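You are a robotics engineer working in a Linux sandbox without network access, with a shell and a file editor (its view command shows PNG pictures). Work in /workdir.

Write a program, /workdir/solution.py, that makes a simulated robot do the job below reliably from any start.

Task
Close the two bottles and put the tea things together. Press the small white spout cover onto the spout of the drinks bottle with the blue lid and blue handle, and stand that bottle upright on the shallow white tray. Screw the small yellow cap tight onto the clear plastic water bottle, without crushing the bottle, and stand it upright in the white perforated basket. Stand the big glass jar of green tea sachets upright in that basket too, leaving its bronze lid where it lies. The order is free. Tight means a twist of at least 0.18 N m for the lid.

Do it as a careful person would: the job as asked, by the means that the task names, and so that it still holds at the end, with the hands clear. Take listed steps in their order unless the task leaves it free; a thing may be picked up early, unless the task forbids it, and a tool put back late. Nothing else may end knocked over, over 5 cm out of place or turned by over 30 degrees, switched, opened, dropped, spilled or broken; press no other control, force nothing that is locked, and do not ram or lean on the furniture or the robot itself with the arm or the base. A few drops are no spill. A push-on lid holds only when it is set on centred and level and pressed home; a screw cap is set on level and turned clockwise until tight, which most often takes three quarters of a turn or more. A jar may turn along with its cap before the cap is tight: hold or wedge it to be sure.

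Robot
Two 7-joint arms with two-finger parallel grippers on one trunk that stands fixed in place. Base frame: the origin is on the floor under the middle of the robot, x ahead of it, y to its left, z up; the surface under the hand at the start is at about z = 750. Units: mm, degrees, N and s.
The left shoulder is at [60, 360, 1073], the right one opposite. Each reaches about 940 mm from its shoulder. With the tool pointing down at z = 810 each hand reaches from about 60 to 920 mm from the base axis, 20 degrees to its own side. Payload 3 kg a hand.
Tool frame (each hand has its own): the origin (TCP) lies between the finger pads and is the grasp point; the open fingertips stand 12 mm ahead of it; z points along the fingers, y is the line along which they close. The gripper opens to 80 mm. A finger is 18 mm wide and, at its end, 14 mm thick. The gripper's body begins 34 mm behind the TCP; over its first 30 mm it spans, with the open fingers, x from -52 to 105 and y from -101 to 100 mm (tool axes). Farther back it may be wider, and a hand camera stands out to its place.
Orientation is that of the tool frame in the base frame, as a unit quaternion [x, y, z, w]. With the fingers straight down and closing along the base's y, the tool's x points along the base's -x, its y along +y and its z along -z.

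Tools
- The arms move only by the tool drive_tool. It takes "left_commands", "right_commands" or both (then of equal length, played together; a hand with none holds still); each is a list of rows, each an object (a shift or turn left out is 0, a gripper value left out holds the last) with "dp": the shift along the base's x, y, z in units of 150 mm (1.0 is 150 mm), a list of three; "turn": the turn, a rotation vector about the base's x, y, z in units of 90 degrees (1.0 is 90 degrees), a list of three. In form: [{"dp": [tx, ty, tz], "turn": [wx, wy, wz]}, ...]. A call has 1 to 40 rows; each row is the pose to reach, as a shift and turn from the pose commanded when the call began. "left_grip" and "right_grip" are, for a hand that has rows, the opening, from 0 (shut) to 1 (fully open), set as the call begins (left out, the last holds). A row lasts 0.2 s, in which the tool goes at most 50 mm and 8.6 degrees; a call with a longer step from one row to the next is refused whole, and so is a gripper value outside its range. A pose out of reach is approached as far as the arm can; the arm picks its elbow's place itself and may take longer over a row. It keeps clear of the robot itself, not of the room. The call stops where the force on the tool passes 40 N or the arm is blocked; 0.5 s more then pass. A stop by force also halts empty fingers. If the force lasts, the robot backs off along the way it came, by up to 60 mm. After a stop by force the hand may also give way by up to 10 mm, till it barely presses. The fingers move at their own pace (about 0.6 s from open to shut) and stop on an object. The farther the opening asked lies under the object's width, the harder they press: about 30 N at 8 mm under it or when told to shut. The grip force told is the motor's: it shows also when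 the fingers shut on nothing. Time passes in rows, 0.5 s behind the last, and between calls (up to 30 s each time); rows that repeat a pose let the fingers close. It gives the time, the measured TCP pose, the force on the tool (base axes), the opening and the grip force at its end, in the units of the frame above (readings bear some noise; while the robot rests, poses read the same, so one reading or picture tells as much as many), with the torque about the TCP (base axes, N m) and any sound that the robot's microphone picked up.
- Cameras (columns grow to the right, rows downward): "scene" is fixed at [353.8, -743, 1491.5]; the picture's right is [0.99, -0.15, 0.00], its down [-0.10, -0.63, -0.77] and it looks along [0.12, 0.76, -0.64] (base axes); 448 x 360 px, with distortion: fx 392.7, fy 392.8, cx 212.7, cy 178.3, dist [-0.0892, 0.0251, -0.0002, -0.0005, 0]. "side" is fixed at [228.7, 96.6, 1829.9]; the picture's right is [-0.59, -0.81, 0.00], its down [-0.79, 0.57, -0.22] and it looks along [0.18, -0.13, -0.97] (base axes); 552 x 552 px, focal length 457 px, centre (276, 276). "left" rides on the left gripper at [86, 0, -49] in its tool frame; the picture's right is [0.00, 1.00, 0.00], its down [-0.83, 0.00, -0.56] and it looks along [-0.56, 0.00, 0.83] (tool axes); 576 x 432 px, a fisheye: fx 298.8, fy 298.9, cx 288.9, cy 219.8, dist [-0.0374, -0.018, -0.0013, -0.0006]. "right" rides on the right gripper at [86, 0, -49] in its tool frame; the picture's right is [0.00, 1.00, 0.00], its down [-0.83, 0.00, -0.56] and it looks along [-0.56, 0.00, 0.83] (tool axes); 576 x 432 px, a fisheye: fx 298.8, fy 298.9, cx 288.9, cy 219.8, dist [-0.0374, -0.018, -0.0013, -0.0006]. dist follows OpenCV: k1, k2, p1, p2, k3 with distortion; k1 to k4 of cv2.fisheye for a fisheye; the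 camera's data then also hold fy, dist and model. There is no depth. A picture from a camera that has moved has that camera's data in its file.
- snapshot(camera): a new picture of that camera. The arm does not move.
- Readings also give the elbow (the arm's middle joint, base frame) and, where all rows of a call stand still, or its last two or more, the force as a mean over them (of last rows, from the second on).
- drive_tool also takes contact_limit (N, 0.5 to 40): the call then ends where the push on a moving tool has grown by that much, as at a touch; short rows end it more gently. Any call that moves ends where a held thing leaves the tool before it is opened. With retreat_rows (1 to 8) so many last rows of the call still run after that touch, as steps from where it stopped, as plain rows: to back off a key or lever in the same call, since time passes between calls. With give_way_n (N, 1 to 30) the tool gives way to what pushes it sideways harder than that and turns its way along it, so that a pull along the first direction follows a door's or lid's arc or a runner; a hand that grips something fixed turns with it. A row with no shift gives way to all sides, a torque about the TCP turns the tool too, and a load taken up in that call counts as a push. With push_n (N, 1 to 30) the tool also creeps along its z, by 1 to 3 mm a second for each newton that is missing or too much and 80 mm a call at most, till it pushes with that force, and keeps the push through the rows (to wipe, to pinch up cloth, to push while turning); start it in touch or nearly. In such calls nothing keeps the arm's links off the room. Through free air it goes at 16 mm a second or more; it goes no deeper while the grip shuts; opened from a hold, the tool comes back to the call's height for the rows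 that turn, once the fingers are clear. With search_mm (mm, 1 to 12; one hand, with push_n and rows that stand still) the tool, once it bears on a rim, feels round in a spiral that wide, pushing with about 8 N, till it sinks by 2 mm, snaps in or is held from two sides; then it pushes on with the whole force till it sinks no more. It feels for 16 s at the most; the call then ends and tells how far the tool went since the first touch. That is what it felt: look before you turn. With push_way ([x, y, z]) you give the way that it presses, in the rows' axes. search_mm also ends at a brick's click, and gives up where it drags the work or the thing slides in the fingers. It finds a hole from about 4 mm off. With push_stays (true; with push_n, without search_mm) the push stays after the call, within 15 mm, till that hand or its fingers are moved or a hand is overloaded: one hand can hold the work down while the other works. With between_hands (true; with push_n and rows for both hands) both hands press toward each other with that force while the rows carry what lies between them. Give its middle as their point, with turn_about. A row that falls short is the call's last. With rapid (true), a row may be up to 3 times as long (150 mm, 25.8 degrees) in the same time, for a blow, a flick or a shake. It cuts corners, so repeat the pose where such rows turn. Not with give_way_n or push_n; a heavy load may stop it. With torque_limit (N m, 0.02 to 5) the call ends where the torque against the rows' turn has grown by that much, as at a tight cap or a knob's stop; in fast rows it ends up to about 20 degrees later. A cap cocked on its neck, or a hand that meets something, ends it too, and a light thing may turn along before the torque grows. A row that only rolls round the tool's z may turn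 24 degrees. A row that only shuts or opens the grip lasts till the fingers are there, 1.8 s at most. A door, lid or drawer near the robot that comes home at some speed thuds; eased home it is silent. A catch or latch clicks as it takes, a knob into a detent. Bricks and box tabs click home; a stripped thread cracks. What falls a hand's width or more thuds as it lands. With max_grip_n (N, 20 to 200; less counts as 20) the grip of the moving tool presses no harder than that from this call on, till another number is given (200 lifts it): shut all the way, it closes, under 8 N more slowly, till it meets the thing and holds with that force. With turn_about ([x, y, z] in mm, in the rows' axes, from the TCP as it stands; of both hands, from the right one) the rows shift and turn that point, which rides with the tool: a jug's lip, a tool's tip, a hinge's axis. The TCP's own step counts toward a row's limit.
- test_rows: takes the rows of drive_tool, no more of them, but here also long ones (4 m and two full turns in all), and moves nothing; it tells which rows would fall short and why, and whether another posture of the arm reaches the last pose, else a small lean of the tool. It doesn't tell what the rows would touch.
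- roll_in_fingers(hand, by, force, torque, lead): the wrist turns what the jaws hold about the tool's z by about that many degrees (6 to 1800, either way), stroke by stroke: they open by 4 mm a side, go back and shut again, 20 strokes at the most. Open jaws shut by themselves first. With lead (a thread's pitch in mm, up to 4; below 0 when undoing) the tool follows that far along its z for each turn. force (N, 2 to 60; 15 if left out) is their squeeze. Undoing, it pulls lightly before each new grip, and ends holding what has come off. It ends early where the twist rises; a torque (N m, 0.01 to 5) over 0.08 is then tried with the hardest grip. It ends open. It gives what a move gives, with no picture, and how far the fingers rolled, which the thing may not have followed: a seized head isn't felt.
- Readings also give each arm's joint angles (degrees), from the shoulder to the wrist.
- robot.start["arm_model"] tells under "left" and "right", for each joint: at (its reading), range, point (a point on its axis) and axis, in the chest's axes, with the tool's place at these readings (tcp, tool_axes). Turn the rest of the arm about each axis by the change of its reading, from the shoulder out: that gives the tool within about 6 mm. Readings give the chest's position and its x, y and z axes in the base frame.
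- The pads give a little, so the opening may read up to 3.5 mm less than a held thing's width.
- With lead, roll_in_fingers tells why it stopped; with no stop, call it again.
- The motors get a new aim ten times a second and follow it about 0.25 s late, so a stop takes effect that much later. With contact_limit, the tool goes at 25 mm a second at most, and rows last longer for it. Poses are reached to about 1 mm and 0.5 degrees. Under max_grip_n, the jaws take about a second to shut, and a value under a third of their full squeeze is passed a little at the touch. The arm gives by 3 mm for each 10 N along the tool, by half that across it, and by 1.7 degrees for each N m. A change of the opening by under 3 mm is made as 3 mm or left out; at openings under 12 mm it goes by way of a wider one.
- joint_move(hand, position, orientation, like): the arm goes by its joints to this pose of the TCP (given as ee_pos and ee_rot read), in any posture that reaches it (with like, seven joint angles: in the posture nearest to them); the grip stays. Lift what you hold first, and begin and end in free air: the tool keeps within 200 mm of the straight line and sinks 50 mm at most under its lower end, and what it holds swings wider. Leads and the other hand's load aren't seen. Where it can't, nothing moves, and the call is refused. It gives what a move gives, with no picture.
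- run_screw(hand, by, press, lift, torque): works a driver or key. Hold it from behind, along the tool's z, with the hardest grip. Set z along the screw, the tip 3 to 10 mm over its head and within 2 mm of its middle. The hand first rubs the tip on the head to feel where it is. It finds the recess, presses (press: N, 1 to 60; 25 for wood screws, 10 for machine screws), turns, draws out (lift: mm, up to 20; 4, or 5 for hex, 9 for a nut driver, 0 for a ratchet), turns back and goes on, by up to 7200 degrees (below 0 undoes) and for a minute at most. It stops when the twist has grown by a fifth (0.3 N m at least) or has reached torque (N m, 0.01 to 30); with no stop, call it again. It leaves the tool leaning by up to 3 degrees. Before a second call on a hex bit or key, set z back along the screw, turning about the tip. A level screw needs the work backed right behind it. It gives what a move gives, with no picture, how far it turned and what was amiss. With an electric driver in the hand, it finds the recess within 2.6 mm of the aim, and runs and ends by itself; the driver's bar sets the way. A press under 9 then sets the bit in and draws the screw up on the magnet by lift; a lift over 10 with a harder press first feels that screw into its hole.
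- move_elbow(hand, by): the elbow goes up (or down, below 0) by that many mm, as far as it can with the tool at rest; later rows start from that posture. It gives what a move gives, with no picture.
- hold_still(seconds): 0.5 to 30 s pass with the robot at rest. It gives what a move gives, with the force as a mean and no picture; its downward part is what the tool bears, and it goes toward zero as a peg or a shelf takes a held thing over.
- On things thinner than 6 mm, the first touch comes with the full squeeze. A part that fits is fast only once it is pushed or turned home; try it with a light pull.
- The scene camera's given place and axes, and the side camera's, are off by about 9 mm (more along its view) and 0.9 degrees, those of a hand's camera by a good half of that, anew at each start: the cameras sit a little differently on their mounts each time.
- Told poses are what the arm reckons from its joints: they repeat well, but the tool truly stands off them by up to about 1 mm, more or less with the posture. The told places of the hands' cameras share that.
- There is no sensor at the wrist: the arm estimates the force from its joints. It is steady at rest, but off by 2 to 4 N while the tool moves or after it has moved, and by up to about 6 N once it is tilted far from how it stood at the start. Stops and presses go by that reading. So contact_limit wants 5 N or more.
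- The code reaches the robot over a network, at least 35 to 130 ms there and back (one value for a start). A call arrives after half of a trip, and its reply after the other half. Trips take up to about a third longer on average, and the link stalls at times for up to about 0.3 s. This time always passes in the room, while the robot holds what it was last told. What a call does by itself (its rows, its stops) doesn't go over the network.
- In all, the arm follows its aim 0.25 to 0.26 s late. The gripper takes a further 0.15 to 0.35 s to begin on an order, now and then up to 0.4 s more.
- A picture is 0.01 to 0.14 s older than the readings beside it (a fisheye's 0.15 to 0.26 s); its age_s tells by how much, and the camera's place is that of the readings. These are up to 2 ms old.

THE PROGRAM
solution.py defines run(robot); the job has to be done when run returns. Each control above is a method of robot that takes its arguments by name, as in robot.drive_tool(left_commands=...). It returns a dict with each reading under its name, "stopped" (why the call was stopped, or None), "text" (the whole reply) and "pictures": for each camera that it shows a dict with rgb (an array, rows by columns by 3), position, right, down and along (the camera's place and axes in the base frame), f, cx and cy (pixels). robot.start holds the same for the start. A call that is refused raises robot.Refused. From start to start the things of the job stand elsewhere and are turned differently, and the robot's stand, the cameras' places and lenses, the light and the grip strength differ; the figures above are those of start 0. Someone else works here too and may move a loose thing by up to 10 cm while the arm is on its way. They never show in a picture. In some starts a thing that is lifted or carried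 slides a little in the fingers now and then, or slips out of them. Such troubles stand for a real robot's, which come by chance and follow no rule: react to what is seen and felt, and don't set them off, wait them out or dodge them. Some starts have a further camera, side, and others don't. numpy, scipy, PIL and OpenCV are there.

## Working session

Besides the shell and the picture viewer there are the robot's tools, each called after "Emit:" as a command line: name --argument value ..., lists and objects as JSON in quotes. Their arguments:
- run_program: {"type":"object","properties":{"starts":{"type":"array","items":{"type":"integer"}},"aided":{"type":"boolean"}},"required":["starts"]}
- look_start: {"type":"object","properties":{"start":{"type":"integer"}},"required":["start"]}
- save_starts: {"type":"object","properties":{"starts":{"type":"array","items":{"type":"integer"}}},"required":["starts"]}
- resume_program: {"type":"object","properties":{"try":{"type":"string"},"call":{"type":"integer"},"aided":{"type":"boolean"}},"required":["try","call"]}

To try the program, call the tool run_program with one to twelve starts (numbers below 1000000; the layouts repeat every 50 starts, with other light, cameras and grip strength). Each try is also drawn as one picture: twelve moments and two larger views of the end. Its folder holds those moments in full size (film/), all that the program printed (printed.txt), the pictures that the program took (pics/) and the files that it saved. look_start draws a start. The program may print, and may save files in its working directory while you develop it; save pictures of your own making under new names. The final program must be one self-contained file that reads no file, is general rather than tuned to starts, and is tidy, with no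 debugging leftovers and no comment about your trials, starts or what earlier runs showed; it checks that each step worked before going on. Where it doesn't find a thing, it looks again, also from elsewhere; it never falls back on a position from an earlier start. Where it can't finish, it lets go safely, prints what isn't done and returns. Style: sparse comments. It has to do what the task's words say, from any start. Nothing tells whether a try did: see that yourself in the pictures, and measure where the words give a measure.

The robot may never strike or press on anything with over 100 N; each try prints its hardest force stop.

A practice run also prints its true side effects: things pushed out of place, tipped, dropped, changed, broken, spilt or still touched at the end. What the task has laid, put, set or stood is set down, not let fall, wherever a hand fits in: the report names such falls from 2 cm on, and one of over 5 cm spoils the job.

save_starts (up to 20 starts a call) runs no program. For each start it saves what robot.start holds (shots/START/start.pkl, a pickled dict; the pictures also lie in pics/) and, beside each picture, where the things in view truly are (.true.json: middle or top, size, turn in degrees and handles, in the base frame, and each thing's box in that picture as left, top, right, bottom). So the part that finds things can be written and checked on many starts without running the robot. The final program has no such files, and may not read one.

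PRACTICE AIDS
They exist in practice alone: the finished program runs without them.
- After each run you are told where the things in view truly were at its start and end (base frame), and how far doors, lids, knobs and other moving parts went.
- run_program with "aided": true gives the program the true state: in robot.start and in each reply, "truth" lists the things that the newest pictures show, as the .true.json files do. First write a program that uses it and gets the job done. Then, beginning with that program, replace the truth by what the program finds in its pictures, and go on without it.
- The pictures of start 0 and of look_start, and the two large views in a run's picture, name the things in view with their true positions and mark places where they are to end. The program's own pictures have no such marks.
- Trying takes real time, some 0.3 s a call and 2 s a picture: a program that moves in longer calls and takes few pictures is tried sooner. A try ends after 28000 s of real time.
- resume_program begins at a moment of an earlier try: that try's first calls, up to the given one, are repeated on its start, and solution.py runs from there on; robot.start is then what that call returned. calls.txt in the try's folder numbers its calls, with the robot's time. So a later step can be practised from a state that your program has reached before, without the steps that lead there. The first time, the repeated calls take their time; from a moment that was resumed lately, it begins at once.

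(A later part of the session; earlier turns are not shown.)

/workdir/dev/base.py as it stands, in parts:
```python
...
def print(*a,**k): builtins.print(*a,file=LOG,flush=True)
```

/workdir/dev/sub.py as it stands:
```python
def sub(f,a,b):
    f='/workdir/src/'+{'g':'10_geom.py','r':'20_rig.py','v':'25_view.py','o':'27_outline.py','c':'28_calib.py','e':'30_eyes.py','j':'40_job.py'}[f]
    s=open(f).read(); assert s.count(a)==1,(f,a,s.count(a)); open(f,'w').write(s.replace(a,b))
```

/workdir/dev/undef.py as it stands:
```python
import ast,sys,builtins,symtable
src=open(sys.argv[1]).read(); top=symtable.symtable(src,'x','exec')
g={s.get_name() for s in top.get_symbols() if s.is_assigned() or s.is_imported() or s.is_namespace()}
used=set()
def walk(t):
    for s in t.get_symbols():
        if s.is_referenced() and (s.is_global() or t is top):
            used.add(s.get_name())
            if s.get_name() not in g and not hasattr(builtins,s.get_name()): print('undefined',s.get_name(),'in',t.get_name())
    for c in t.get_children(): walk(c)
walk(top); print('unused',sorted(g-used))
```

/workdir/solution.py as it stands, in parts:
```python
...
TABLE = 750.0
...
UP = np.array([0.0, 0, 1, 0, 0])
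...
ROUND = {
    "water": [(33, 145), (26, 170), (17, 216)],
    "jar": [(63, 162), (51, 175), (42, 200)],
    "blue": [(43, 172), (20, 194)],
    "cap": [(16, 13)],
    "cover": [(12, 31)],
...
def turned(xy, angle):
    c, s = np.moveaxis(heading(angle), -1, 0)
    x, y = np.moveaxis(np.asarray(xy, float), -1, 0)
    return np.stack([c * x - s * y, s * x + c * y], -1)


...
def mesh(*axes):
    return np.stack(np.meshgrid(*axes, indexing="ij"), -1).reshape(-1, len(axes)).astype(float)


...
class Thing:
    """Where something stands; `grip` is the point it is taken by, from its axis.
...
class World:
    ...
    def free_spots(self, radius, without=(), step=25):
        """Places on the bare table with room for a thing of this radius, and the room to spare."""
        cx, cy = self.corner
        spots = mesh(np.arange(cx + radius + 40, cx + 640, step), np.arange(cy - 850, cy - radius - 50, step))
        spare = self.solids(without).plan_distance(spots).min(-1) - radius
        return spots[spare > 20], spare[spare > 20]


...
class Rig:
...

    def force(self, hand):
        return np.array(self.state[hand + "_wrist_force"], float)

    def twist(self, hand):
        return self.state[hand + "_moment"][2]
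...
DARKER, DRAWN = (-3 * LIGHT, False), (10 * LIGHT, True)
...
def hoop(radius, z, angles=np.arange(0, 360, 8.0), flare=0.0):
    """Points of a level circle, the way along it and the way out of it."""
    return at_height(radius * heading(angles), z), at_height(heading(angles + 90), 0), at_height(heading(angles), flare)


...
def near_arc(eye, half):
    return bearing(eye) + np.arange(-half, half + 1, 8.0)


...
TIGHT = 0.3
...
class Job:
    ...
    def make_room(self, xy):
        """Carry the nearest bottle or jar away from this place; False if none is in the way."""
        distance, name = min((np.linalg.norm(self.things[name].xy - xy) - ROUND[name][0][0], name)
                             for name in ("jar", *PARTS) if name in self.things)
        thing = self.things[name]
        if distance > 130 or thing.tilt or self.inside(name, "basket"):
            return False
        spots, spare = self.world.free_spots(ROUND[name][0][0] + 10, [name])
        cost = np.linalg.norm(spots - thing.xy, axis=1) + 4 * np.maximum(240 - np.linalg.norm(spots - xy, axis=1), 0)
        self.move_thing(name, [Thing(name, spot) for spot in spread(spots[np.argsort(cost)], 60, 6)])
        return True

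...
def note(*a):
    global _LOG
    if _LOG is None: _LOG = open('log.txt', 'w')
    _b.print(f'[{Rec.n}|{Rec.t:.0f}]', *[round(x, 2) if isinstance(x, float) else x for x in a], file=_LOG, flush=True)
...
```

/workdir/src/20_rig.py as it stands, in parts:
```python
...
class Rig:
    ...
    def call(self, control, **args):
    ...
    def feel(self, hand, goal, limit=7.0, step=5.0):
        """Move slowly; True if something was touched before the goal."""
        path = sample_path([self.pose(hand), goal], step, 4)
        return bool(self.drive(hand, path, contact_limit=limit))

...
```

```bash
cd /workdir; cat > dev/ed.py <<'EOF'
from sub import sub
sub('j', "            touched = rig.feel(hand, end - UP * 6, limit, 3)\n            note('set down', name, touched,", "            rig.feel(hand, end - UP * 6, limit, 3)\n            note('set down', name, rig.state['stopped'],")
sub('j', """            reply = rig.call("roll_in_fingers", hand=hand, by=900, force=15, torque=TIGHT, lead=3)
            note('rolled', reply.get('fingers rolled'), reply['stopped'], rig.heard)""", """            rig.call("roll_in_fingers", hand=hand, by=900, force=15, torque=TIGHT, lead=3)
            note('rolled', rig.state.get('fingers rolled'), rig.state['stopped'], rig.heard)""")
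EOF
(cd dev; python3 ed.py)
cat > dev/final.sh <<'EOF'
#!/bin/bash
cd /workdir; cat src/*.py | grep -v '#D$' > solution.py
python3 -c "import ast;ast.parse(open('solution.py').read())" && python3 dev/undef.py solution.py
EOF
chmod +x dev/final.sh; dev/final.sh; wc solution.py; sed -n 98,125p src/20_rig.py
python3 - <<'EOF'
import ast,re
src=open('/workdir/solution.py').read()
t=ast.parse(src)
# unused locals / args
for f in ast.walk(t):
    if isinstance(f,(ast.FunctionDef,)):
        st={n.id for n in ast.walk(f) if isinstance(n,ast.Name) and isinstance(n.ctx,ast.Store)}|{a.arg for a in f.args.args}
        ld={n.id for n in ast.walk(f) if isinstance(n,ast.Name) and isinstance(n.ctx,ast.Load)}
        u=st-ld-{'_','self'}
        if u: print('unused local',f.name,u)
# unused attributes / methods
sa={n.attr for n in ast.walk(t) if isinstance(n,ast.Attribute) and isinstance(n.ctx,ast.Store)}
la={n.attr for n in ast.walk(t) if isinstance(n,ast.Attribute) and isinstance(n.ctx,ast.Load)}
ms={f.name for c in t.body if isinstance(c,ast.ClassDef) for f in c.body if isinstance(f,ast.FunctionDef)}
print('attrs never read',sa-la,'methods never used',ms-la)
print('long lines',[(i+1,len(l)) for i,l in enumerate(src.splitlines()) if len(l)>120])
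print([l for l in src.splitlines() if re.search(r'\b(note|Rec|truth|open\(|pickle|print)\b',l)])
EOF
python3 -m pyflakes solution.py 2>&1 | head; python3 -m pycodestyle --max-line-length=125 solution.py 2>&1 | head
```

```text
unused ['run']
 1768 10833 87560 solution.py
        for _ in range(4):
            path = sample_path([self.pose(hand)] + points, step, turn)
            stopped = self.drive(hand, np.r_[path, path[-1:]], gap)
            if stopped:
                raise Setback(f"the {hand} arm was stopped on its way: {stopped}")
            points = points[-1:]
            miss = self.pose(hand) - points[0]
            if np.linalg.norm(miss[:3]) < within and np.abs(miss[3:]).max() < 1.0:
                return
        if np.linalg.norm(miss[:3]) > 6 or np.abs(miss[3:]).max() > 3:
            raise Setback(f"the {hand} arm fell short")

    def feel(self, hand, goal, limit=7.0, step=5.0):
        """Move slowly; True if something was touched before the goal."""
        path = sample_path([self.pose(hand), goal], step, 4)
        return bool(self.drive(hand, path, contact_limit=limit))

    def follow(self, hand, points, start=None, q=None, limit=1.0):
        """The postures that the arm would pass through, the poses, and whether all are in reach."""
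        arm = self.arms[hand]
        path = sample_path([self.pose(hand) if start is None else start] + list(points), 30, 10)
        q, out, ok = self.joints(hand) if q is None else q, [], True
        for pose in path:
            q, short = arm.solve(pose[None], q)
            out.append(q[0])
            ok = ok and short[0] < 2 and arm.strain(q[0]) < limit
            if not ok:
                break
unused local candidates {'score'}
unused local make_room {'spare'}
attrs never read set() methods never used {'__init__', 'force'}
long lines [(228, 124), (631, 121), (893, 122), (1382, 121)]
['                print(f"setback ({text}): {why}")', '                    print("not done:", step.text)']
python3.13: No module named pyflakes
python3.13: No module named pycodestyle
```

```bash
cd /workdir; for n in 228 631 893 1382; do sed -n ${n}p solution.py; done; grep -n "\.force(" -r src dev/prelude.py; grep -n "#" solution.py | grep -v '^\S*# ' | head
```

```text
            rings = [(self.xy + turned(mesh((-1, 1), (-1, 1)) * (length / 2 + 5, width / 2 + 5), self.yaw), TABLE + height)]
        self.clear = cv2.circle(np.zeros(self.image.shape[:2], np.float32), self.centre.astype(int).tolist(), 284, 1, -1)
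    "cover": lambda eye: [(hoop(11.6, 1, near_arc(eye, 72), -1), DRAWN), (hoop(11.6, 31.7, near_arc(-eye, 56), 1), DRAWN),
            self.things[name] = Thing(name, goal.xy, end[3] + 180 * (last[1] < way[1]), tilt=self.things[name].tilt - 90)
```

```bash
cd /workdir; cat > dev/ed.py <<'EOF'
from sub import sub
sub('g', """            rings = [(self.xy + turned(mesh((-1, 1), (-1, 1)) * (length / 2 + 5, width / 2 + 5), self.yaw), TABLE + height)]
""", """            corners = mesh((-1, 1), (-1, 1)) * (length / 2 + 5, width / 2 + 5)
            rings = [(self.xy + turned(corners, self.yaw), TABLE + height)]
""")
sub('v', """        self.clear = cv2.circle(np.zeros(self.image.shape[:2], np.float32), self.centre.astype(int).tolist(), 284, 1, -1)
""", """        self.clear = np.zeros(self.image.shape[:2], np.float32)
        cv2.circle(self.clear, self.centre.astype(int).tolist(), 284, 1, -1)
""")
sub('e', """(hoop(11.6, 1, near_arc(eye, 72), -1), DRAWN), (hoop(11.6, 31.7, near_arc(-eye, 56), 1), DRAWN),
""", """(hoop(11.6, 1, near_arc(eye, 72), -1), DRAWN),
                          (hoop(11.6, 31.7, near_arc(-eye, 56), 1), DRAWN),
""")
sub('j', """            self.things[name] = Thing(name, goal.xy, end[3] + 180 * (last[1] < way[1]), tilt=self.things[name].tilt - 90)
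""", """            yaw = end[3] + 180 * (last[1] < way[1])
            self.things[name] = Thing(name, goal.xy, yaw, tilt=self.things[name].tilt - 90)
""")
sub('j', """        spots, spare = self.world.free_spots(ROUND[name][0][0] + 10, [name])
        cost = np.linalg.norm(spots - thing.xy, axis=1) + 4""", """        spots, _ = self.world.free_spots(ROUND[name][0][0] + 10, [name])
        cost = np.linalg.norm(spots - thing.xy, axis=1) + 4""")
sub('r', """    def force(self, hand):
        return np.array(self.state[hand + "_wrist_force"], float)

""", "")
EOF
(cd dev; python3 ed.py); dev/final.sh; wc solution.py; awk 'length>120' solution.py | wc -l; python3 -c "
import importlib.util as u
s=u.spec_from_file_location('s','solution.py'); m=u.module_from_spec(s); s.loader.exec_module(m); print(m.run)"; rm -rf __pycache__; cp solution.py dev/final_v1.py; md5sum solution.py; tail -25 solution.py
```

```text
unused ['run']
 1769 10832 87559 solution.py
0
<function run at 0x7f1e2e965da0>
680f7cb55e65d838ed206da9141ac226  solution.py
                if not todo:
                    return
                step = min(todo, key=lambda s: tries[s.text] // 2)
                text = step.text
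                step.act()
            except Setback as why:
                print(f"setback ({text}): {why}")
            tries[text] += 1

    def run(self):
        try:
            self.work()
        finally:
            for hand in HANDS:
                with suppress(Setback):
                    self.release(hand)
                    if self.things:
                        self.rig.park(hand)
            for step in self.steps():
                if not step.done:
                    print("not done:", step.text)


def run(robot):
    Job(robot).run()
```

Emit:
run_program --starts '[30,31,32,33,34,35,36,37,38,39]' --aided false

```text
start 30: the program ran to its end; ended at 573 s after 249 calls; force stops 0; side effects: none; picture: runs/036_start30/film.png
truly, at the start (base frame, mm): blue bottle lid middle [686.0, -275.0, 920.0], turned 74.0 degrees; water bottle middle [841.0, 60.0, 856.0], turned -82.0 degrees; blue drinks bottle middle [693.0, -256.0, 831.0], turned 74.0 degrees; shallow white tray middle [479.0, 8.0, 761.0], turned 100.0 degrees; white basket top [423.0, -222.0, 753.0], turned 171.0 degrees; big glass jar middle [755.0, -88.0, 850.0], turned -90.0 degrees; white plastic basket middle [423.0, -222.0, 790.0], turned 171.0 degrees; controller grip button middle [629.0, -418.0, 770.0], slid to -0.0 (shut 0.0, open 3.0); controller thumb stick middle [688.0, -430.0, 802.0], turned to 0.0 degrees (shut 0.0, open 22.0); game controller middle [639.0, -424.0, 773.0], turned -88.0 degrees; green bag of rice crackers middle [796.0, -570.0, 1145.0], turned -88.0 degrees; white spout cover middle [590.0, -10.0, 765.0], turned -90.0 degrees; lid middle [630.0, 100.0, 756.0], turned -90.0 degrees; tea sachet middle [712.0, -77.0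, 819.0], turned 79.0 degrees; tea sachet middle [748.0, -56.0, 818.0], turned -154.0 degrees; tea sachet middle [723.0, -93.0, 822.0], turned -79.0 degrees
truly, at the end (base frame, mm): blue bottle lid middle [479.0, 9.0, 924.0], turned 74.0 degrees; water bottle middle [354.0, -207.0, 859.0], turned -83.0 degrees; blue drinks bottle middle [485.0, 28.0, 835.0], turned 74.0 degrees; shallow white tray middle [479.0, 8.0, 761.0], turned 100.0 degrees; white basket top [423.0, -222.0, 753.0], turned 171.0 degrees; big glass jar middle [464.0, -230.0, 853.0], turned -91.0 degrees; lid middle [354.0, -207.0, 963.0], turned 0.0 degrees
truly, parts that move: controller grip button slides from 0 (shut) to 3 (open) mm: -0 at the start, -0 to -0 on the way, -0 at the end; controller thumb stick turns from 0 (shut) to 22 (open) degrees: 0 at the start, 0 to 0 on the way, 0 at the end; controller menu button slides from 0 (shut) to 1 (open) mm: -0 at the start, -0 to -0 on the way, -0 at the end; controller power button slides from 0 (shut) to 1 (open) mm: -0 at the start, -0 to -0 on the way, -0 at the end

start 31: the program ran to its end; ended at 568 s after 246 calls; force stops 0; side effects: none; picture: runs/036_start31/film.png
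truly, at the start (base frame, mm): blue bottle lid middle [696.0, -248.0, 920.0], turned -161.0 degrees; water bottle middle [849.0, 75.0, 856.0], turned -5.0 degrees; blue drinks bottle middle [677.0, -254.0, 831.0], turned -161.0 degrees; shallow white tray middle [372.0, 317.0, 761.0], turned 125.0 degrees; white basket top [397.0, -89.0, 753.0], turned 93.0 degrees; big glass jar middle [705.0, -39.0, 850.0], turned -90.0 degrees; biscuit tub lid middle [817.0, 389.0, 1025.0], turned -90.0 degrees; tall carton inner long flap middle [776.0, 391.0, 1288.0], turned to 168.3 degrees (shut 0.0, open 175.0); biscuit tub middle [817.0, 389.0, 966.0], turned -90.0 degrees; pink pen cap middle [915.0, 328.0, 1012.0], turned -90.0 degrees; red pen cap middle [898.0, 385.0, 999.0], turned -86.0 degrees; red pen middle [888.0, 365.0, 961.0], turned -86.0 degrees; tall open carton middle [798.0, 552.0, 1091.0], turned -98.0 degrees; clear pen holder middle [897.0, 359.0, 947.0], turned -98.0 degrees; black marker middle [908.0, 363.0, 963.0], turned -85.0 degrees; black marker cap middle [922.0, 380.0, 1003.0], turned -85.0 degrees
truly, at the end (base frame, mm): blue bottle lid middle [374.0, 318.0, 924.0], turned -161.0 degrees; water bottle middle [400.0, -157.0, 859.0], turned -35.0 degrees; blue drinks bottle middle [355.0, 313.0, 835.0], turned -161.0 degrees; shallow white tray middle [372.0, 317.0, 761.0], turned 125.0 degrees; white basket top [397.0, -89.0, 753.0], turned 93.0 degrees; big glass jar middle [395.0, -42.0, 853.0], turned -94.0 degrees; white spout cover middle [370.0, 325.0, 939.0], turned -105.0 degrees; lid middle [400.0, -157.0, 963.0], turned -88.0 degrees; tall carton near short flap middle [684.0, 568.0, 1276.0], turned to -0.0 degrees (shut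 0.0, open 175.0)
truly, parts that move: tall carton inner long flap turns from 0 (shut) to 175 (open) degrees: 168.3 at the start, 168.3 to 168.3 on the way, 168.3 at the end; controller power button slides from 0 (shut) to 1 (open) mm: -0 at the start, -0 to -0 on the way, -0 at the end; controller menu button slides from 0 (shut) to 1 (open) mm: -0 at the start, -0 to -0 on the way, -0 at the end; controller thumb stick turns from 0 (shut) to 22 (open) degrees: 0 at the start, 0 to 0 on the way, 0 at the end; controller grip button slides from 0 (shut) to 3 (open) mm: -0 at the start, -0 to -0 on the way, -0 at the end; tall carton near short flap turns from 0 (shut) to 175 (open) degrees: -0 at the start, -0 to -0 on the way, -0 at the end

start 32: the program ran to its end; ended at 584 s after 243 calls; force stops 0; side effects: none; picture: runs/036_start32/film.png
truly, at the start (base frame, mm): blue bottle lid middle [790.0, -232.0, 920.0], turned -9.0 degrees; water bottle middle [873.0, 48.0, 856.0], turned 31.0 degrees; blue drinks bottle middle [810.0, -236.0, 831.0], turned -9.0 degrees; shallow white tray middle [569.0, 257.0, 761.0], turned 108.0 degrees; white basket top [497.0, -289.0, 753.0], turned -74.0 degrees; big glass jar middle [855.0, -89.0, 850.0], turned -90.0 degrees; white plastic basket middle [497.0, -289.0, 790.0], turned -74.0 degrees; lid middle [730.0, 100.0, 756.0], turned -90.0 degrees; green bag of rice crackers middle [895.0, -570.0, 1145.0], turned -88.0 degrees; controller grip button middle [729.0, -418.0, 770.0], slid to -0.0 (shut 0.0, open 3.0); controller thumb stick middle [788.0, -430.0, 802.0], turned to 0.0 degrees (shut 0.0, open 22.0); pink phone middle [789.0, 251.0, 755.0], turned -87.0 degrees; white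 spout cover middle [690.0, -10.0, 765.0], turned -90.0 degrees; game controller middle [739.0, -424.0, 773.0], turned -88.0 degrees; tall carton inner long flap middle [926.0, 341.0, 1288.0], turned to 168.3 degrees (shut 0.0, open 175.0); tea sachet middle [823.0, -93.0, 822.0], turned -79.0 degrees
truly, at the end (base frame, mm): blue bottle lid middle [570.0, 258.0, 924.0], turned -9.0 degrees; water bottle middle [517.0, -356.0, 859.0], turned 35.0 degrees; blue drinks bottle middle [589.0, 254.0, 835.0], turned -9.0 degrees; shallow white tray middle [569.0, 257.0, 761.0], turned 108.0 degrees; white basket top [497.0, -289.0, 753.0], turned -74.0 degrees; big glass jar middle [496.0, -245.0, 853.0], turned -63.0 degrees; lid middle [517.0, -356.0, 963.0], turned -87.0 degrees
truly, parts that move: controller grip button slides from 0 (shut) to 3 (open) mm: -0 at the start, -0 to -0 on the way, -0 at the end; controller thumb stick turns from 0 (shut) to 22 (open) degrees: 0 at the start, 0 to 0 on the way, 0 at the end; tall carton inner long flap turns from 0 (shut) to 175 (open) degrees: 168.3 at the start, 168.3 to 168.3 on the way, 168.3 at the end; controller menu button slides from 0 (shut) to 1 (open) mm: -0 at the start, -0 to -0 on the way, -0 at the end; controller power button slides from 0 (shut) to 1 (open) mm: -0 at the start, -0 to -0 on the way, -0 at the end

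start 33: the program ran to its end; ended at 577 s after 242 calls; force stops 0; side effects: none; picture: runs/036_start33/film.png
truly, at the start (base frame, mm): blue bottle lid middle [795.0, -216.0, 920.0], turned 172.0 degrees; water bottle middle [726.0, -96.0, 856.0], turned -88.0 degrees; blue drinks bottle middle [775.0, -212.0, 831.0], turned 172.0 degrees; shallow white tray middle [484.0, 264.0, 761.0], turned 5.0 degrees; white basket top [503.0, -189.0, 753.0], turned 110.0 degrees; big glass jar middle [855.0, -89.0, 850.0], turned -90.0 degrees; lid middle [730.0, 100.0, 756.0], turned -90.0 degrees; green bag of rice crackers middle [895.0, -570.0, 1145.0], turned -88.0 degrees; white spout cover middle [690.0, -10.0, 765.0], turned -90.0 degrees; tall carton inner long flap middle [926.0, 341.0, 1288.0], turned to 168.3 degrees (shut 0.0, open 175.0); biscuit tub lid middle [967.0, 339.0, 1025.0], turned -90.0 degrees; pink phone middle [789.0, 251.0, 755.0], turned -87.0 degrees; white plastic basket middle [503.0, -189.0, 790.0], turned 110.0 degrees; controller thumb stick middle [788.0, -430.0, 802.0], turned to 0.0 degrees (shut 0.0, open 22.0); controller grip button middle [729.0, -418.0, 770.0], slid to -0.0 (shut 0.0, open 3.0); tea sachet middle [812.0, -77.0, 819.0], turned 79.0 degrees
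truly, at the end (base frame, mm): blue bottle lid middle [488.0, 266.0, 924.0], turned 172.0 degrees; water bottle middle [527.0, -255.0, 859.0], turned -81.0 degrees; blue drinks bottle middle [469.0, 270.0, 835.0], turned 172.0 degrees; shallow white tray middle [484.0, 264.0, 761.0], turned 5.0 degrees; white basket top [503.0, -189.0, 753.0], turned 110.0 degrees; big glass jar middle [489.0, -145.0, 853.0], turned -89.0 degrees; white spout cover middle [487.0, 273.0, 939.0], turned -90.0 degrees; lid middle [527.0, -255.0, 963.0], turned -56.0 degrees
truly, parts that move: tall carton inner long flap turns from 0 (shut) to 175 (open) degrees: 168.3 at the start, 168.3 to 168.3 on the way, 168.3 at the end; controller thumb stick turns from 0 (shut) to 22 (open) degrees: 0 at the start, 0 to 0 on the way, 0 at the end; controller grip button slides from 0 (shut) to 3 (open) mm: -0 at the start, -0 to -0 on the way, -0 at the end; tall carton near short flap turns from 0 (shut) to 175 (open) degrees: -0 at the start, -0 to -0 on the way, -0 at the end; controller menu button slides from 0 (shut) to 1 (open) mm: -0 at the start, -0 to -0 on the way, -0 at the end; controller power button slides from 0 (shut) to 1 (open) mm: -0 at the start, -0 to -0 on the way, -0 at the end; phone side key slides from 0 (shut) to 1 (open) mm: -0 at the start, -0 to -0 on the way, -0 at the end

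start 34: the program ran to its end; ended at 600 s after 257 calls; force stops 0; side effects: none; picture: runs/036_start34/film.png
truly, at the start (base frame, mm): blue bottle lid middle [814.0, -180.0, 920.0], turned -64.0 degrees; water bottle middle [916.0, 198.0, 856.0], turned 1.0 degrees; blue drinks bottle middle [822.0, -198.0, 831.0], turned -64.0 degrees; shallow white tray middle [514.0, 287.0, 761.0], turned -112.0 degrees; white basket top [635.0, -105.0, 753.0], turned 87.0 degrees; big glass jar middle [855.0, 11.0, 850.0], turned -90.0 degrees; white plastic basket middle [635.0, -105.0, 790.0], turned 87.0 degrees; green bag of rice crackers middle [895.0, -470.0, 1145.0], turned -88.0 degrees; controller grip button middle [729.0, -318.0, 770.0], slid to -0.0 (shut 0.0, open 3.0); controller thumb stick middle [788.0, -330.0, 802.0], turned to 0.0 degrees (shut 0.0, open 22.0); game controller middle [739.0, -324.0, 773.0], turned -88.0 degrees; tall carton inner long flap middle [926.0, 441.0, 1288.0], turned to 168.3 degrees (shut 0.0, open 175.0)
truly, at the end (base frame, mm): blue bottle lid middle [516.0, 290.0, 924.0], turned -64.0 degrees; water bottle middle [632.0, -174.0, 859.0], turned 2.0 degrees; blue drinks bottle middle [523.0, 271.0, 835.0], turned -64.0 degrees; shallow white tray middle [514.0, 287.0, 761.0], turned -112.0 degrees; white basket top [635.0, -105.0, 753.0], turned 87.0 degrees; big glass jar middle [641.0, -63.0, 853.0], turned -95.0 degrees; white spout cover middle [510.0, 285.0, 939.0], turned 15.0 degrees
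truly, parts that move: controller grip button slides from 0 (shut) to 3 (open) mm: -0 at the start, -0 to -0 on the way, -0 at the end; controller thumb stick turns from 0 (shut) to 22 (open) degrees: 0 at the start, 0 to 0 on the way, 0 at the end; tall carton inner long flap turns from 0 (shut) to 175 (open) degrees: 168.3 at the start, 168.3 to 168.3 on the way, 168.3 at the end; controller menu button slides from 0 (shut) to 1 (open) mm: -0 at the start, -0 to -0 on the way, -0 at the end; controller power button slides from 0 (shut) to 1 (open) mm: -0 at the start, -0 to -0 on the way, -0 at the end

start 35: the program ran to its end; ended at 597 s after 249 calls; force stops 0; side effects: none; picture: runs/036_start35/film.png
truly, at the start (base frame, mm): blue bottle lid middle [629.0, -234.0, 920.0], turned -30.0 degrees; water bottle middle [849.0, 30.0, 856.0], turned -172.0 degrees; blue drinks bottle middle [645.0, -245.0, 831.0], turned -30.0 degrees; shallow white tray middle [352.0, 195.0, 761.0], turned 42.0 degrees; white basket top [392.0, -102.0, 753.0], turned -95.0 degrees; big glass jar middle [705.0, -38.0, 850.0], turned -90.0 degrees; tall carton inner long flap middle [776.0, 391.0, 1288.0], turned to 168.3 degrees (shut 0.0, open 175.0); biscuit tub lid middle [817.0, 389.0, 1025.0], turned -90.0 degrees; green bag of rice crackers middle [746.0, -520.0, 1145.0], turned -88.0 degrees; tea sachet middle [698.0, -6.0, 818.0], turned -154.0 degrees; tea sachet middle [662.0, -27.0, 819.0], turned 79.0 degrees; tea sachet middle [673.0, -43.0, 822.0], turned -79.0 degrees; lid middle [580.0, 150.0, 756.0], turned -90.0 degrees; tea sachet middle [701.0, -44.0, 821.0], turned 79.0 degrees; white spout cover middle [540.0, 40.0, 765.0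], turned -90.0 degrees; biscuit tub middle [817.0, 389.0, 966.0], turned -90.0 degrees
truly, at the end (base frame, mm): blue bottle lid middle [351.0, 195.0, 924.0], turned -31.0 degrees; water bottle middle [386.0, -172.0, 859.0], turned 145.0 degrees; blue drinks bottle middle [367.0, 184.0, 835.0], turned -31.0 degrees; shallow white tray middle [352.0, 195.0, 761.0], turned 42.0 degrees; white basket top [392.0, -102.0, 753.0], turned -95.0 degrees; big glass jar middle [396.0, -59.0, 853.0], turned -93.0 degrees; white spout cover middle [349.0, 188.0, 939.0], turned -89.0 degrees; lid middle [386.0, -172.0, 963.0], turned -173.0 degrees; tall carton near short flap middle [684.0, 569.0, 1276.0], turned to -0.0 degrees (shut 0.0, open 175.0)
truly, parts that move: tall carton inner long flap turns from 0 (shut) to 175 (open) degrees: 168.3 at the start, 168.3 to 168.3 on the way, 168.3 at the end; controller thumb stick turns from 0 (shut) to 22 (open) degrees: 0 at the start, 0 to 0 on the way, 0 at the end; controller grip button slides from 0 (shut) to 3 (open) mm: -0 at the start, -0 to -0 on the way, -0 at the end; tall carton near short flap turns from 0 (shut) to 175 (open) degrees: -0 at the start, -0 to -0 on the way, -0 at the end; controller menu button slides from 0 (shut) to 1 (open) mm: -0 at the start, -0 to -0 on the way, -0 at the end; controller power button slides from 0 (shut) to 1 (open) mm: -0 at the start, -0 to -0 on the way, -0 at the end; phone side key slides from 0 (shut) to 1 (open) mm: -0 at the start, -0 to -0 on the way, -0 at the end

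start 36: the program ran to its end; ended at 596 s after 259 calls; force stops 0; side effects: sachet was pushed out of place; sachet was pushed out of place; sachet was pushed out of place; sachet was pushed out of place; picture: runs/036_start36/film.png
truly, at the start (base frame, mm): blue bottle lid middle [657.0, -223.0, 920.0], turned -93.0 degrees; water bottle middle [835.0, -50.0, 856.0], turned 52.0 degrees; blue drinks bottle middle [655.0, -243.0, 831.0], turned -93.0 degrees; shallow white tray middle [415.0, 346.0, 761.0], turned -132.0 degrees; white basket top [378.0, -368.0, 753.0], turned 93.0 degrees; big glass jar middle [705.0, -39.0, 850.0], turned -90.0 degrees; tall carton inner long flap middle [776.0, 391.0, 1288.0], turned to 168.3 degrees (shut 0.0, open 175.0); biscuit tub lid middle [817.0, 389.0, 1025.0], turned -90.0 degrees; green bag of rice crackers middle [745.0, -520.0, 1145.0], turned -88.0 degrees; tea sachet middle [698.0, -6.0, 818.0], turned -154.0 degrees; pink pen cap middle [915.0, 328.0, 1012.0], turned -90.0 degrees; tea sachet middle [673.0, -43.0, 822.0], turned -79.0 degrees; tea sachet middle [662.0, -27.0, 819.0], turned 79.0 degrees; tea sachet middle [701.0, -44.0, 821.0], turned 79.0 degrees; tea sachet middle [725.0, -35.0, 817.0], turned 34.0 degrees; biscuit tub middle [817.0, 389.0, 966.0], turned -90.0 degrees
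truly, at the end (base frame, mm): blue bottle lid middle [418.0, 345.0, 924.0], turned -93.0 degrees; water bottle middle [383.0, -436.0, 859.0], turned 54.0 degrees; blue drinks bottle middle [416.0, 325.0, 835.0], turned -93.0 degrees; shallow white tray middle [415.0, 346.0, 761.0], turned -132.0 degrees; white basket top [378.0, -368.0, 753.0], turned 93.0 degrees; big glass jar middle [386.0, -300.0, 853.0], turned -86.0 degrees; lid middle [383.0, -436.0, 963.0], turned 5.0 degrees; white spout cover middle [411.0, 343.0, 939.0], turned -90.0 degrees; tea sachet middle [394.0, -336.0, 818.0]; tea sachet middle [368.0, -303.0, 818.0]; white plastic basket middle [378.0, -368.0, 790.0], turned 93.0 degrees; tea sachet middle [377.0, -299.0, 816.0]; tea sachet middle [400.0, -310.0, 815.0], turned 21.0 degrees; tea sachet middle [389.0, -291.0, 815.0]; tea sachet middle [409.0, -297.0, 816.0], turned 21.0 degrees; tall carton near short flap middle [684.0, 568.0, 1276.0], turned to -0.0 degrees (shut 0.0, open 175.0)
truly, parts that move: tall carton inner long flap turns from 0 (shut) to 175 (open) degrees: 168.3 at the start, 168.3 to 168.3 on the way, 168.3 at the end; controller power button slides from 0 (shut) to 1 (open) mm: -0 at the start, -0 to -0 on the way, -0 at the end; controller thumb stick turns from 0 (shut) to 22 (open) degrees: 0 at the start, 0 to 0 on the way, 0 at the end; controller grip button slides from 0 (shut) to 3 (open) mm: -0 at the start, -0 to -0 on the way, -0 at the end; tall carton near short flap turns from 0 (shut) to 175 (open) degrees: -0 at the start, -0 to -0 on the way, -0 at the end; controller menu button slides from 0 (shut) to 1 (open) mm: -0 at the start, -0 to -0 on the way, -0 at the end
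setback (stand the jar in the basket): the jar didn't arrive: stopped in row 12 (left hand): the held thing left the tool; the commanded pose is now the measured one

start 37: the program ran to its end; ended at 551 s after 234 calls; force stops 0; side effects: none; picture: runs/036_start37/film.png
truly, at the start (base frame, mm): blue bottle lid middle [643.0, -240.0, 920.0], turned -73.0 degrees; water bottle middle [777.0, -59.0, 856.0], turned -109.0 degrees; blue drinks bottle middle [648.0, -259.0, 831.0], turned -73.0 degrees; shallow white tray middle [365.0, 267.0, 761.0], turned 95.0 degrees; white basket top [410.0, -250.0, 753.0], turned -90.0 degrees; big glass jar middle [655.0, -88.0, 850.0], turned -90.0 degrees; tall carton inner long flap middle [726.0, 341.0, 1288.0], turned to 168.3 degrees (shut 0.0, open 175.0); biscuit tub lid middle [767.0, 339.0, 1025.0], turned -90.0 degrees; pink pen cap middle [865.0, 278.0, 1012.0], turned -90.0 degrees; biscuit tub middle [767.0, 339.0, 966.0], turned -90.0 degrees; red pen cap middle [848.0, 335.0, 999.0], turned -86.0 degrees; black marker cap middle [872.0, 330.0, 1003.0], turned -85.0 degrees; red pen middle [838.0, 316.0, 961.0], turned -86.0 degrees; tall carton near short flap middle [634.0, 519.0, 1276.0], turned to -0.0 degrees (shut 0.0, open 175.0); black marker middle [858.0, 313.0, 963.0], turned -85.0 degrees; pink pen middle [867.0, 291.0, 967.0], turned -90.0 degrees
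truly, at the end (base frame, mm): blue bottle lid middle [366.0, 268.0, 924.0], turned -73.0 degrees; water bottle middle [411.0, -319.0, 859.0], turned -115.0 degrees; blue drinks bottle middle [370.0, 249.0, 835.0], turned -73.0 degrees; shallow white tray middle [365.0, 267.0, 761.0], turned 95.0 degrees; white basket top [410.0, -250.0, 753.0], turned -90.0 degrees; big glass jar middle [409.0, -206.0, 853.0], turned -91.0 degrees; lid middle [411.0, -319.0, 963.0], turned -141.0 degrees; white spout cover middle [359.0, 264.0, 939.0], turned -89.0 degrees; tall carton near short flap middle [634.0, 519.0, 1276.0], turned to -0.0 degrees (shut 0.0, open 175.0); green bag of rice crackers middle [696.0, -570.0, 1145.0], turned -88.0 degrees
truly, parts that move: tall carton inner long flap turns from 0 (shut) to 175 (open) degrees: 168.3 at the start, 168.3 to 168.3 on the way, 168.3 at the end; tall carton near short flap turns from 0 (shut) to 175 (open) degrees: -0 at the start, -0 to -0 on the way, -0 at the end; controller power button slides from 0 (shut) to 1 (open) mm: -0 at the start, -0 to -0 on the way, -0 at the end; controller menu button slides from 0 (shut) to 1 (open) mm: -0 at the start, -0 to -0 on the way, -0 at the end; controller thumb stick turns from 0 (shut) to 22 (open) degrees: 0 at the start, 0 to 0 on the way, 0 at the end; controller grip button slides from 0 (shut) to 3 (open) mm: -0 at the start, -0 to -0 on the way, -0 at the end

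start 38: the program ran to its end; ended at 591 s after 260 calls; force stops 0; side effects: none; picture: runs/036_start38/film.png
truly, at the start (base frame, mm): blue bottle lid middle [618.0, -195.0, 920.0], turned -90.0 degrees; water bottle middle [809.0, 183.0, 856.0], turned 92.0 degrees; blue drinks bottle middle [617.0, -215.0, 831.0], turned -90.0 degrees; shallow white tray middle [393.0, 313.0, 761.0], turned 135.0 degrees; white basket top [396.0, -150.0, 753.0], turned -165.0 degrees; big glass jar middle [705.0, -39.0, 850.0], turned -90.0 degrees; tall carton inner long flap middle [776.0, 391.0, 1288.0], turned to 168.3 degrees (shut 0.0, open 175.0); biscuit tub lid middle [817.0, 389.0, 1025.0], turned -90.0 degrees; green bag of rice crackers middle [745.0, -520.0, 1145.0], turned -88.0 degrees; biscuit tub middle [817.0, 389.0, 966.0], turned -90.0 degrees; pink pen cap middle [915.0, 328.0, 1012.0], turned -90.0 degrees; tall carton near short flap middle [684.0, 568.0, 1276.0], turned to -0.0 degrees (shut 0.0, open 175.0); red pen cap middle [898.0, 385.0, 999.0], turned -86.0 degrees; red pen middle [888.0, 365.0, 961.0], turned -86.0 degrees; black marker cap middle [922.0, 380.0, 1003.0], turned -85.0 degrees; black marker middle [908.0, 363.0, 963.0], turned -85.0 degrees
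truly, at the end (base frame, mm): blue bottle lid middle [393.0, 316.0, 924.0], turned -91.0 degrees; water bottle middle [328.0, -167.0, 859.0], turned 93.0 degrees; blue drinks bottle middle [391.0, 296.0, 835.0], turned -90.0 degrees; shallow white tray middle [393.0, 313.0, 761.0], turned 135.0 degrees; white basket top [396.0, -150.0, 753.0], turned -165.0 degrees; big glass jar middle [439.0, -139.0, 853.0], turned -94.0 degrees; white spout cover middle [386.0, 314.0, 939.0], turned -75.0 degrees; lid middle [328.0, -167.0, 963.0], turned 28.0 degrees; tall carton near short flap middle [684.0, 568.0, 1276.0], turned to -0.0 degrees (shut 0.0, open 175.0)
truly, parts that move: tall carton inner long flap turns from 0 (shut) to 175 (open) degrees: 168.3 at the start, 168.3 to 168.3 on the way, 168.3 at the end; tall carton near short flap turns from 0 (shut) to 175 (open) degrees: -0 at the start, -0 to -0 on the way, -0 at the end; controller thumb stick turns from 0 (shut) to 22 (open) degrees: 0 at the start, 0 to 0 on the way, 0 at the end; controller grip button slides from 0 (shut) to 3 (open) mm: -0 at the start, -0 to -0 on the way, -0 at the end; controller menu button slides from 0 (shut) to 1 (open) mm: -0 at the start, -0 to -0 on the way, -0 at the end; controller power button slides from 0 (shut) to 1 (open) mm: -0 at the start, -0 to -0 on the way, -0 at the end; phone side key slides from 0 (shut) to 1 (open) mm: -0 at the start, -0 to -0 on the way, -0 at the end
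setback (screw the cap tight onto the water bottle): the water didn't arrive: stopped in row 6 (left hand): the held thing left the tool; the commanded pose is now the measured one

start 39: the program ran to its end; ended at 569 s after 238 calls; force stops 0; side effects: none; picture: runs/036_start39/film.png
truly, at the start (base frame, mm): blue bottle lid middle [754.0, -253.0, 920.0], turned 83.0 degrees; water bottle middle [908.0, 143.0, 856.0], turned -145.0 degrees; blue drinks bottle middle [757.0, -233.0, 831.0], turned 83.0 degrees; shallow white tray middle [457.0, 130.0, 761.0], turned -162.0 degrees; white basket top [473.0, -149.0, 753.0], turned -71.0 degrees; big glass jar middle [805.0, -38.0, 850.0], turned -90.0 degrees; green bag of rice crackers middle [846.0, -520.0, 1145.0], turned -88.0 degrees; tall carton inner long flap middle [876.0, 391.0, 1288.0], turned to 168.3 degrees (shut 0.0, open 175.0); lid middle [680.0, 150.0, 756.0], turned -90.0 degrees; white spout cover middle [640.0, 40.0, 765.0], turned -90.0 degrees; biscuit tub lid middle [917.0, 389.0, 1025.0], turned -90.0 degrees; controller thumb stick middle [738.0, -380.0, 802.0], turned to 0.0 degrees (shut 0.0, open 22.0); tea sachet middle [762.0, -27.0, 819.0], turned 79.0 degrees; pink phone middle [739.0, 301.0, 755.0], turned -87.0 degrees; controller grip button middle [679.0, -368.0, 770.0], slid to -0.0 (shut 0.0, open 3.0); white plastic basket middle [473.0, -149.0, 790.0], turned -71.0 degrees
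truly, at the end (base frame, mm): blue bottle lid middle [458.0, 128.0, 924.0], turned 83.0 degrees; water bottle middle [496.0, -214.0, 859.0], turned -148.0 degrees; blue drinks bottle middle [461.0, 147.0, 835.0], turned 83.0 degrees; shallow white tray middle [457.0, 130.0, 761.0], turned -162.0 degrees; white basket top [473.0, -149.0, 753.0], turned -71.0 degrees; big glass jar middle [460.0, -105.0, 853.0], turned -88.0 degrees; lid middle [496.0, -214.0, 963.0], turned -180.0 degrees
truly, parts that move: tall carton inner long flap turns from 0 (shut) to 175 (open) degrees: 168.3 at the start, 168.3 to 168.3 on the way, 168.3 at the end; controller thumb stick turns from 0 (shut) to 22 (open) degrees: 0 at the start, 0 to 0 on the way, 0 at the end; controller grip button slides from 0 (shut) to 3 (open) mm: -0 at the start, -0 to -0 on the way, -0 at the end; controller menu button slides from 0 (shut) to 1 (open) mm: -0 at the start, -0 to -0 on the way, -0 at the end; controller power button slides from 0 (shut) to 1 (open) mm: -0 at the start, -0 to -0 on the way, -0 at the end; tall carton near short flap turns from 0 (shut) to 175 (open) degrees: -0 at the start, -0 to -0 on the way, -0 at the end; phone side key slides from 0 (shut) to 1 (open) mm: -0 at the start, -0 to -0 on the way, -0 at the end
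```

View /workdir/runs/036_start36/film.png

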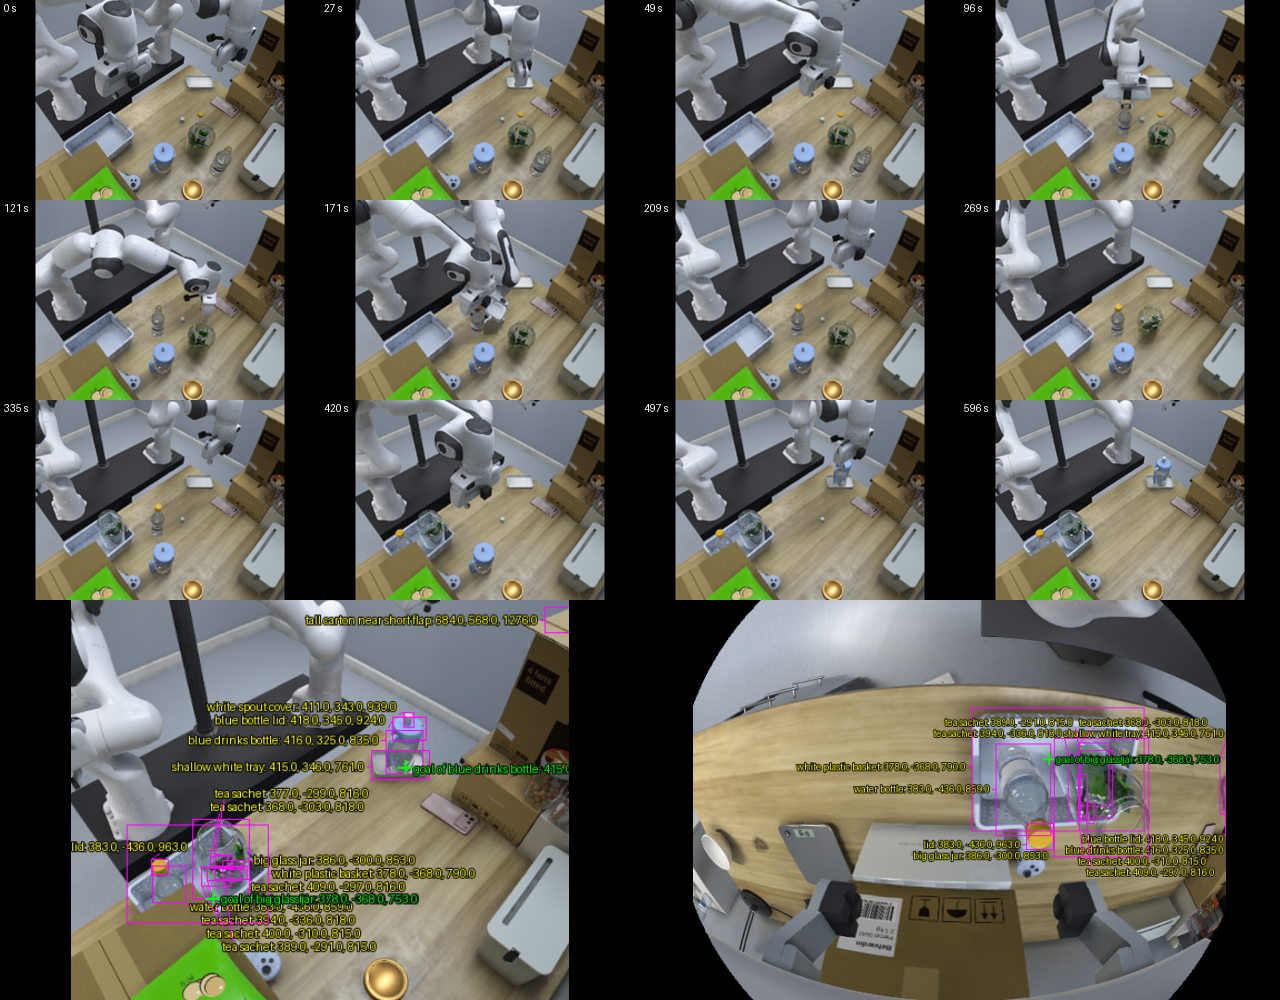

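```bash
cd /workdir; ls runs/036_start36 runs/036_start36/film; ls runs/036_start36/pics | head -80 | tr '\n' ' '; cat runs/036_start36/printed.txt; head -c 1500 runs/036_start36/calls.txt; for s in 30 31 32 33 34 35 37 38 39; do echo $s; cat runs/036_start$s/printed.txt; done
```

```text
runs/036_start36:
calls.txt
film
film.png
pics
printed.txt
solution.py

runs/036_start36/film:
00_0s.png
01_27s.png
02_49s.png
03_96s.png
04_121s.png
05_171s.png
06_209s.png
07_269s.png
08_335s.png
09_420s.png
10_497s.png
11_596s.png
000_left.json 000_left.png 000_right.json 000_right.png 000_scene.json 000_scene.png 000_side.json 000_side.png 002_left.json 002_left.png 004_right.json 004_right.png 010_left.json 010_left.png 012_left.json 012_left.png 015_left.json 015_left.png 019_left.json 019_left.png 021_left.json 021_left.png 025_right.json 025_right.png 028_right.json 028_right.png 030_right.json 030_right.png 034_right.json 034_right.png 037_right.json 037_right.png 041_left.json 041_left.png 057_right.json 057_right.png 059_right.json 059_right.png 065_right.json 065_right.png 068_right.json 068_right.png 074_right.json 074_right.png 076_right.json 076_right.png 091_right.json 091_right.png 096_left.json 096_left.png 098_left.json 098_left.png 100_left.json 100_left.png 108_right.json 108_right.png 111_right.json 111_right.png 113_right.json 113_right.png 118_left.json 118_left.png 128_left.json 128_left.png 130_left.json 130_left.png 132_left.json 132_left.png 137_right.json 137_right.png 139_right.json 139_right.png 141_right.json 141_right.png 150_left.json 150_left.png 157_left.json 157_left.png 166_left.json 166_left.png setback (stand the jar in the basket): the jar didn't arrive: stopped in row 12 (left hand): the held thing left the tool; the commanded pose is now the measured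 one
1 2.8 s drive_tool
2 2.9 s snapshot
3 4.7 s drive_tool
4 4.8 s snapshot
5 7.6 s drive_tool
6 10.2 s drive_tool
7 13.6 s drive_tool
8 13.6 s snapshot
9 16.2 s drive_tool
10 16.3 s snapshot
11 19.8 s drive_tool
12 19.8 s snapshot
13 24.6 s drive_tool
14 26.8 s drive_tool
15 26.8 s snapshot
16 31.5 s drive_tool
17 31.5 s snapshot
18 35.1 s drive_tool
19 38.3 s drive_tool
20 38.4 s snapshot
21 41.0 s drive_tool
22 41.1 s snapshot
23 44.5 s drive_tool
24 44.6 s snapshot
25 49.2 s drive_tool
26 51.4 s drive_tool
27 51.5 s snapshot
28 56.1 s drive_tool
29 56.2 s snapshot
30 59.7 s drive_tool
31 83.0 s drive_tool
32 83.1 s snapshot
33 84.3 s drive_tool
34 86.3 s drive_tool
35 88.3 s drive_tool
36 96.3 s drive_tool
37 97.7 s drive_tool
38 100.1 s drive_tool
39 102.1 s drive_tool
40 103.2 s drive_tool
41 107.7 s drive_tool
42 114.4 s drive_tool
43 114.5 s snapshot
44 115.5 s drive_tool
45 115.6 s snapshot
46 117.6 s drive_tool
47 119.6 s drive_tool
48 120.8 s drive_tool
49 123.6 s drive_tool
50 123.7 s snapshot
51 129.5 s drive_tool
52 129.6 s snapshot
53 131.6 s drive_tool
54 133.0 s drive_tool
55 135.4 s drive_tool
56 136.6 s drive_tool
57 136.7 s snapshot
58 137.7 s drive_tool
59 137.8 s snapshot
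60 138.8 s drive_tool
61 139.8 s drive_tool
62 142.2 s drive_tool
63 143.8 s drive_tool
64 171.1 s roll_in_fingers
65 173.1 s drive_tool
66 174.7 s drive_tool
67 176.7 s drive_tool
68 177.9 s drive_tool
69 179.8 s drive_tool
70 182.2 s drive_tool
71 182.3 s snapshot
72 185.8 s drive_tool
7330
31
32
33
34
35
37
38
setback (screw the cap tight onto the water bottle): the water didn't arrive: stopped in row 6 (left hand): the held thing left the tool; the commanded pose is now the measured one
39
```

```bash
cd /workdir; sed -n 88,135p runs/036_start36/calls.txt | tr '\n' ';'; ls runs/036_start36/pics/*.png | xargs -n1 basename | tr '\n' ' '
python3 - <<'EOF'
from PIL import Image, ImageDraw
import glob
ims=[]
for n in ('118_left','150_left','157_left'):
    im=Image.open(f'runs/036_start36/pics/{n}.png').convert('RGB'); ImageDraw.Draw(im).text((5,5),n,fill='red'); ims.append(im)
W=sum(i.width for i in ims); o=Image.new('RGB',(W,ims[0].height)); x=0
for i in ims: o.paste(i,(x,0)); x+=i.width
o.save('view/j36.png')
tiles=[]
for s in range(30,40):
    f=sorted(glob.glob(f'runs/036_start{s}/film/*.png'))[-1]
    im=Image.open(f).convert('RGB'); print(im.size); ImageDraw.Draw(im).text((5,5),str(s),fill='red'); tiles.append(im)
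w,h=tiles[0].size
o=Image.new('RGB',(w*4,h*3))
for k,t in enumerate(tiles): o.paste(t,((k%4)*w,(k//4)*h))
o.save('view/ends036.png')
EOF
```

```text
88 221.8 s snapshot;89 225.2 s drive_tool;90 225.3 s snapshot;91 229.9 s drive_tool;92 230.9 s drive_tool;93 238.6 s drive_tool;94 238.7 s snapshot;95 239.8 s drive_tool;96 241.7 s drive_tool;97 243.9 s drive_tool;98 247.2 s drive_tool;99 249.2 s drive_tool;100 250.4 s drive_tool;101 254.4 s drive_tool;102 257.8 s drive_tool;103 257.9 s snapshot;104 260.3 s drive_tool;105 260.4 s snapshot;106 263.8 s drive_tool;107 263.9 s snapshot;108 268.7 s drive_tool;109 269.7 s drive_tool;110 273.1 s drive_tool;111 273.2 s snapshot;112 275.6 s drive_tool;113 275.7 s snapshot;114 282.8 s drive_tool;115 282.9 s snapshot;116 287.6 s drive_tool;117 288.6 s drive_tool;118 289.4 s move_elbow;119 291.0 s joint_move;120 294.4 s drive_tool;121 301.7 s drive_tool;122 301.8 s snapshot;123 302.8 s drive_tool;124 304.8 s drive_tool;125 307.0 s drive_tool;126 315.1 s drive_tool;127 317.7 s drive_tool;128 317.8 s snapshot;129 320.2 s drive_tool;130 322.7 s drive_tool;131 324.0 s drive_tool;132 326.0 s drive_tool;133 327.2 s drive_tool;134 332.2 s drive_tool;135 335.4 s drive_tool;000_left.png 000_right.png 000_scene.png 000_side.png 002_left.png 004_right.png 010_left.png 012_left.png 015_left.png 019_left.png 021_left.png 025_right.png 028_right.png 030_right.png 034_right.png 037_right.png 041_left.png 057_right.png 059_right.png 065_right.png 068_right.png 074_right.png 076_right.png 091_right.png 096_left.png 098_left.png 100_left.png 108_right.png 111_right.png 113_right.png 118_left.png 128_left.png 130_left.png 132_left.png 137_right.png 139_right.png 141_right.png 150_left.png 157_left.png 166_left.png 168_left.png 170_left.png 178_right.png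 180_right.png 182_right.png 186_right.png 193_right.png 201_left.png 203_left.png 205_left.png 210_right.png 212_right.png 214_right.png 222_right.png 228_right.png 235_left.png 237_left.png 239_left.png 247_right.png 249_right.png 251_right.png 256_right.png 258_right.png 264_right.png 266_right.png 272_right.png 281_right.png 284_left.png 286_left.png 288_left.png 292_right.png 295_right.png 297_right.png (640, 400)
(640, 400)
(640, 400)
(640, 400)
(640, 400)
(640, 400)
(640, 400)
(640, 400)
(640, 400)
(640, 400)
```

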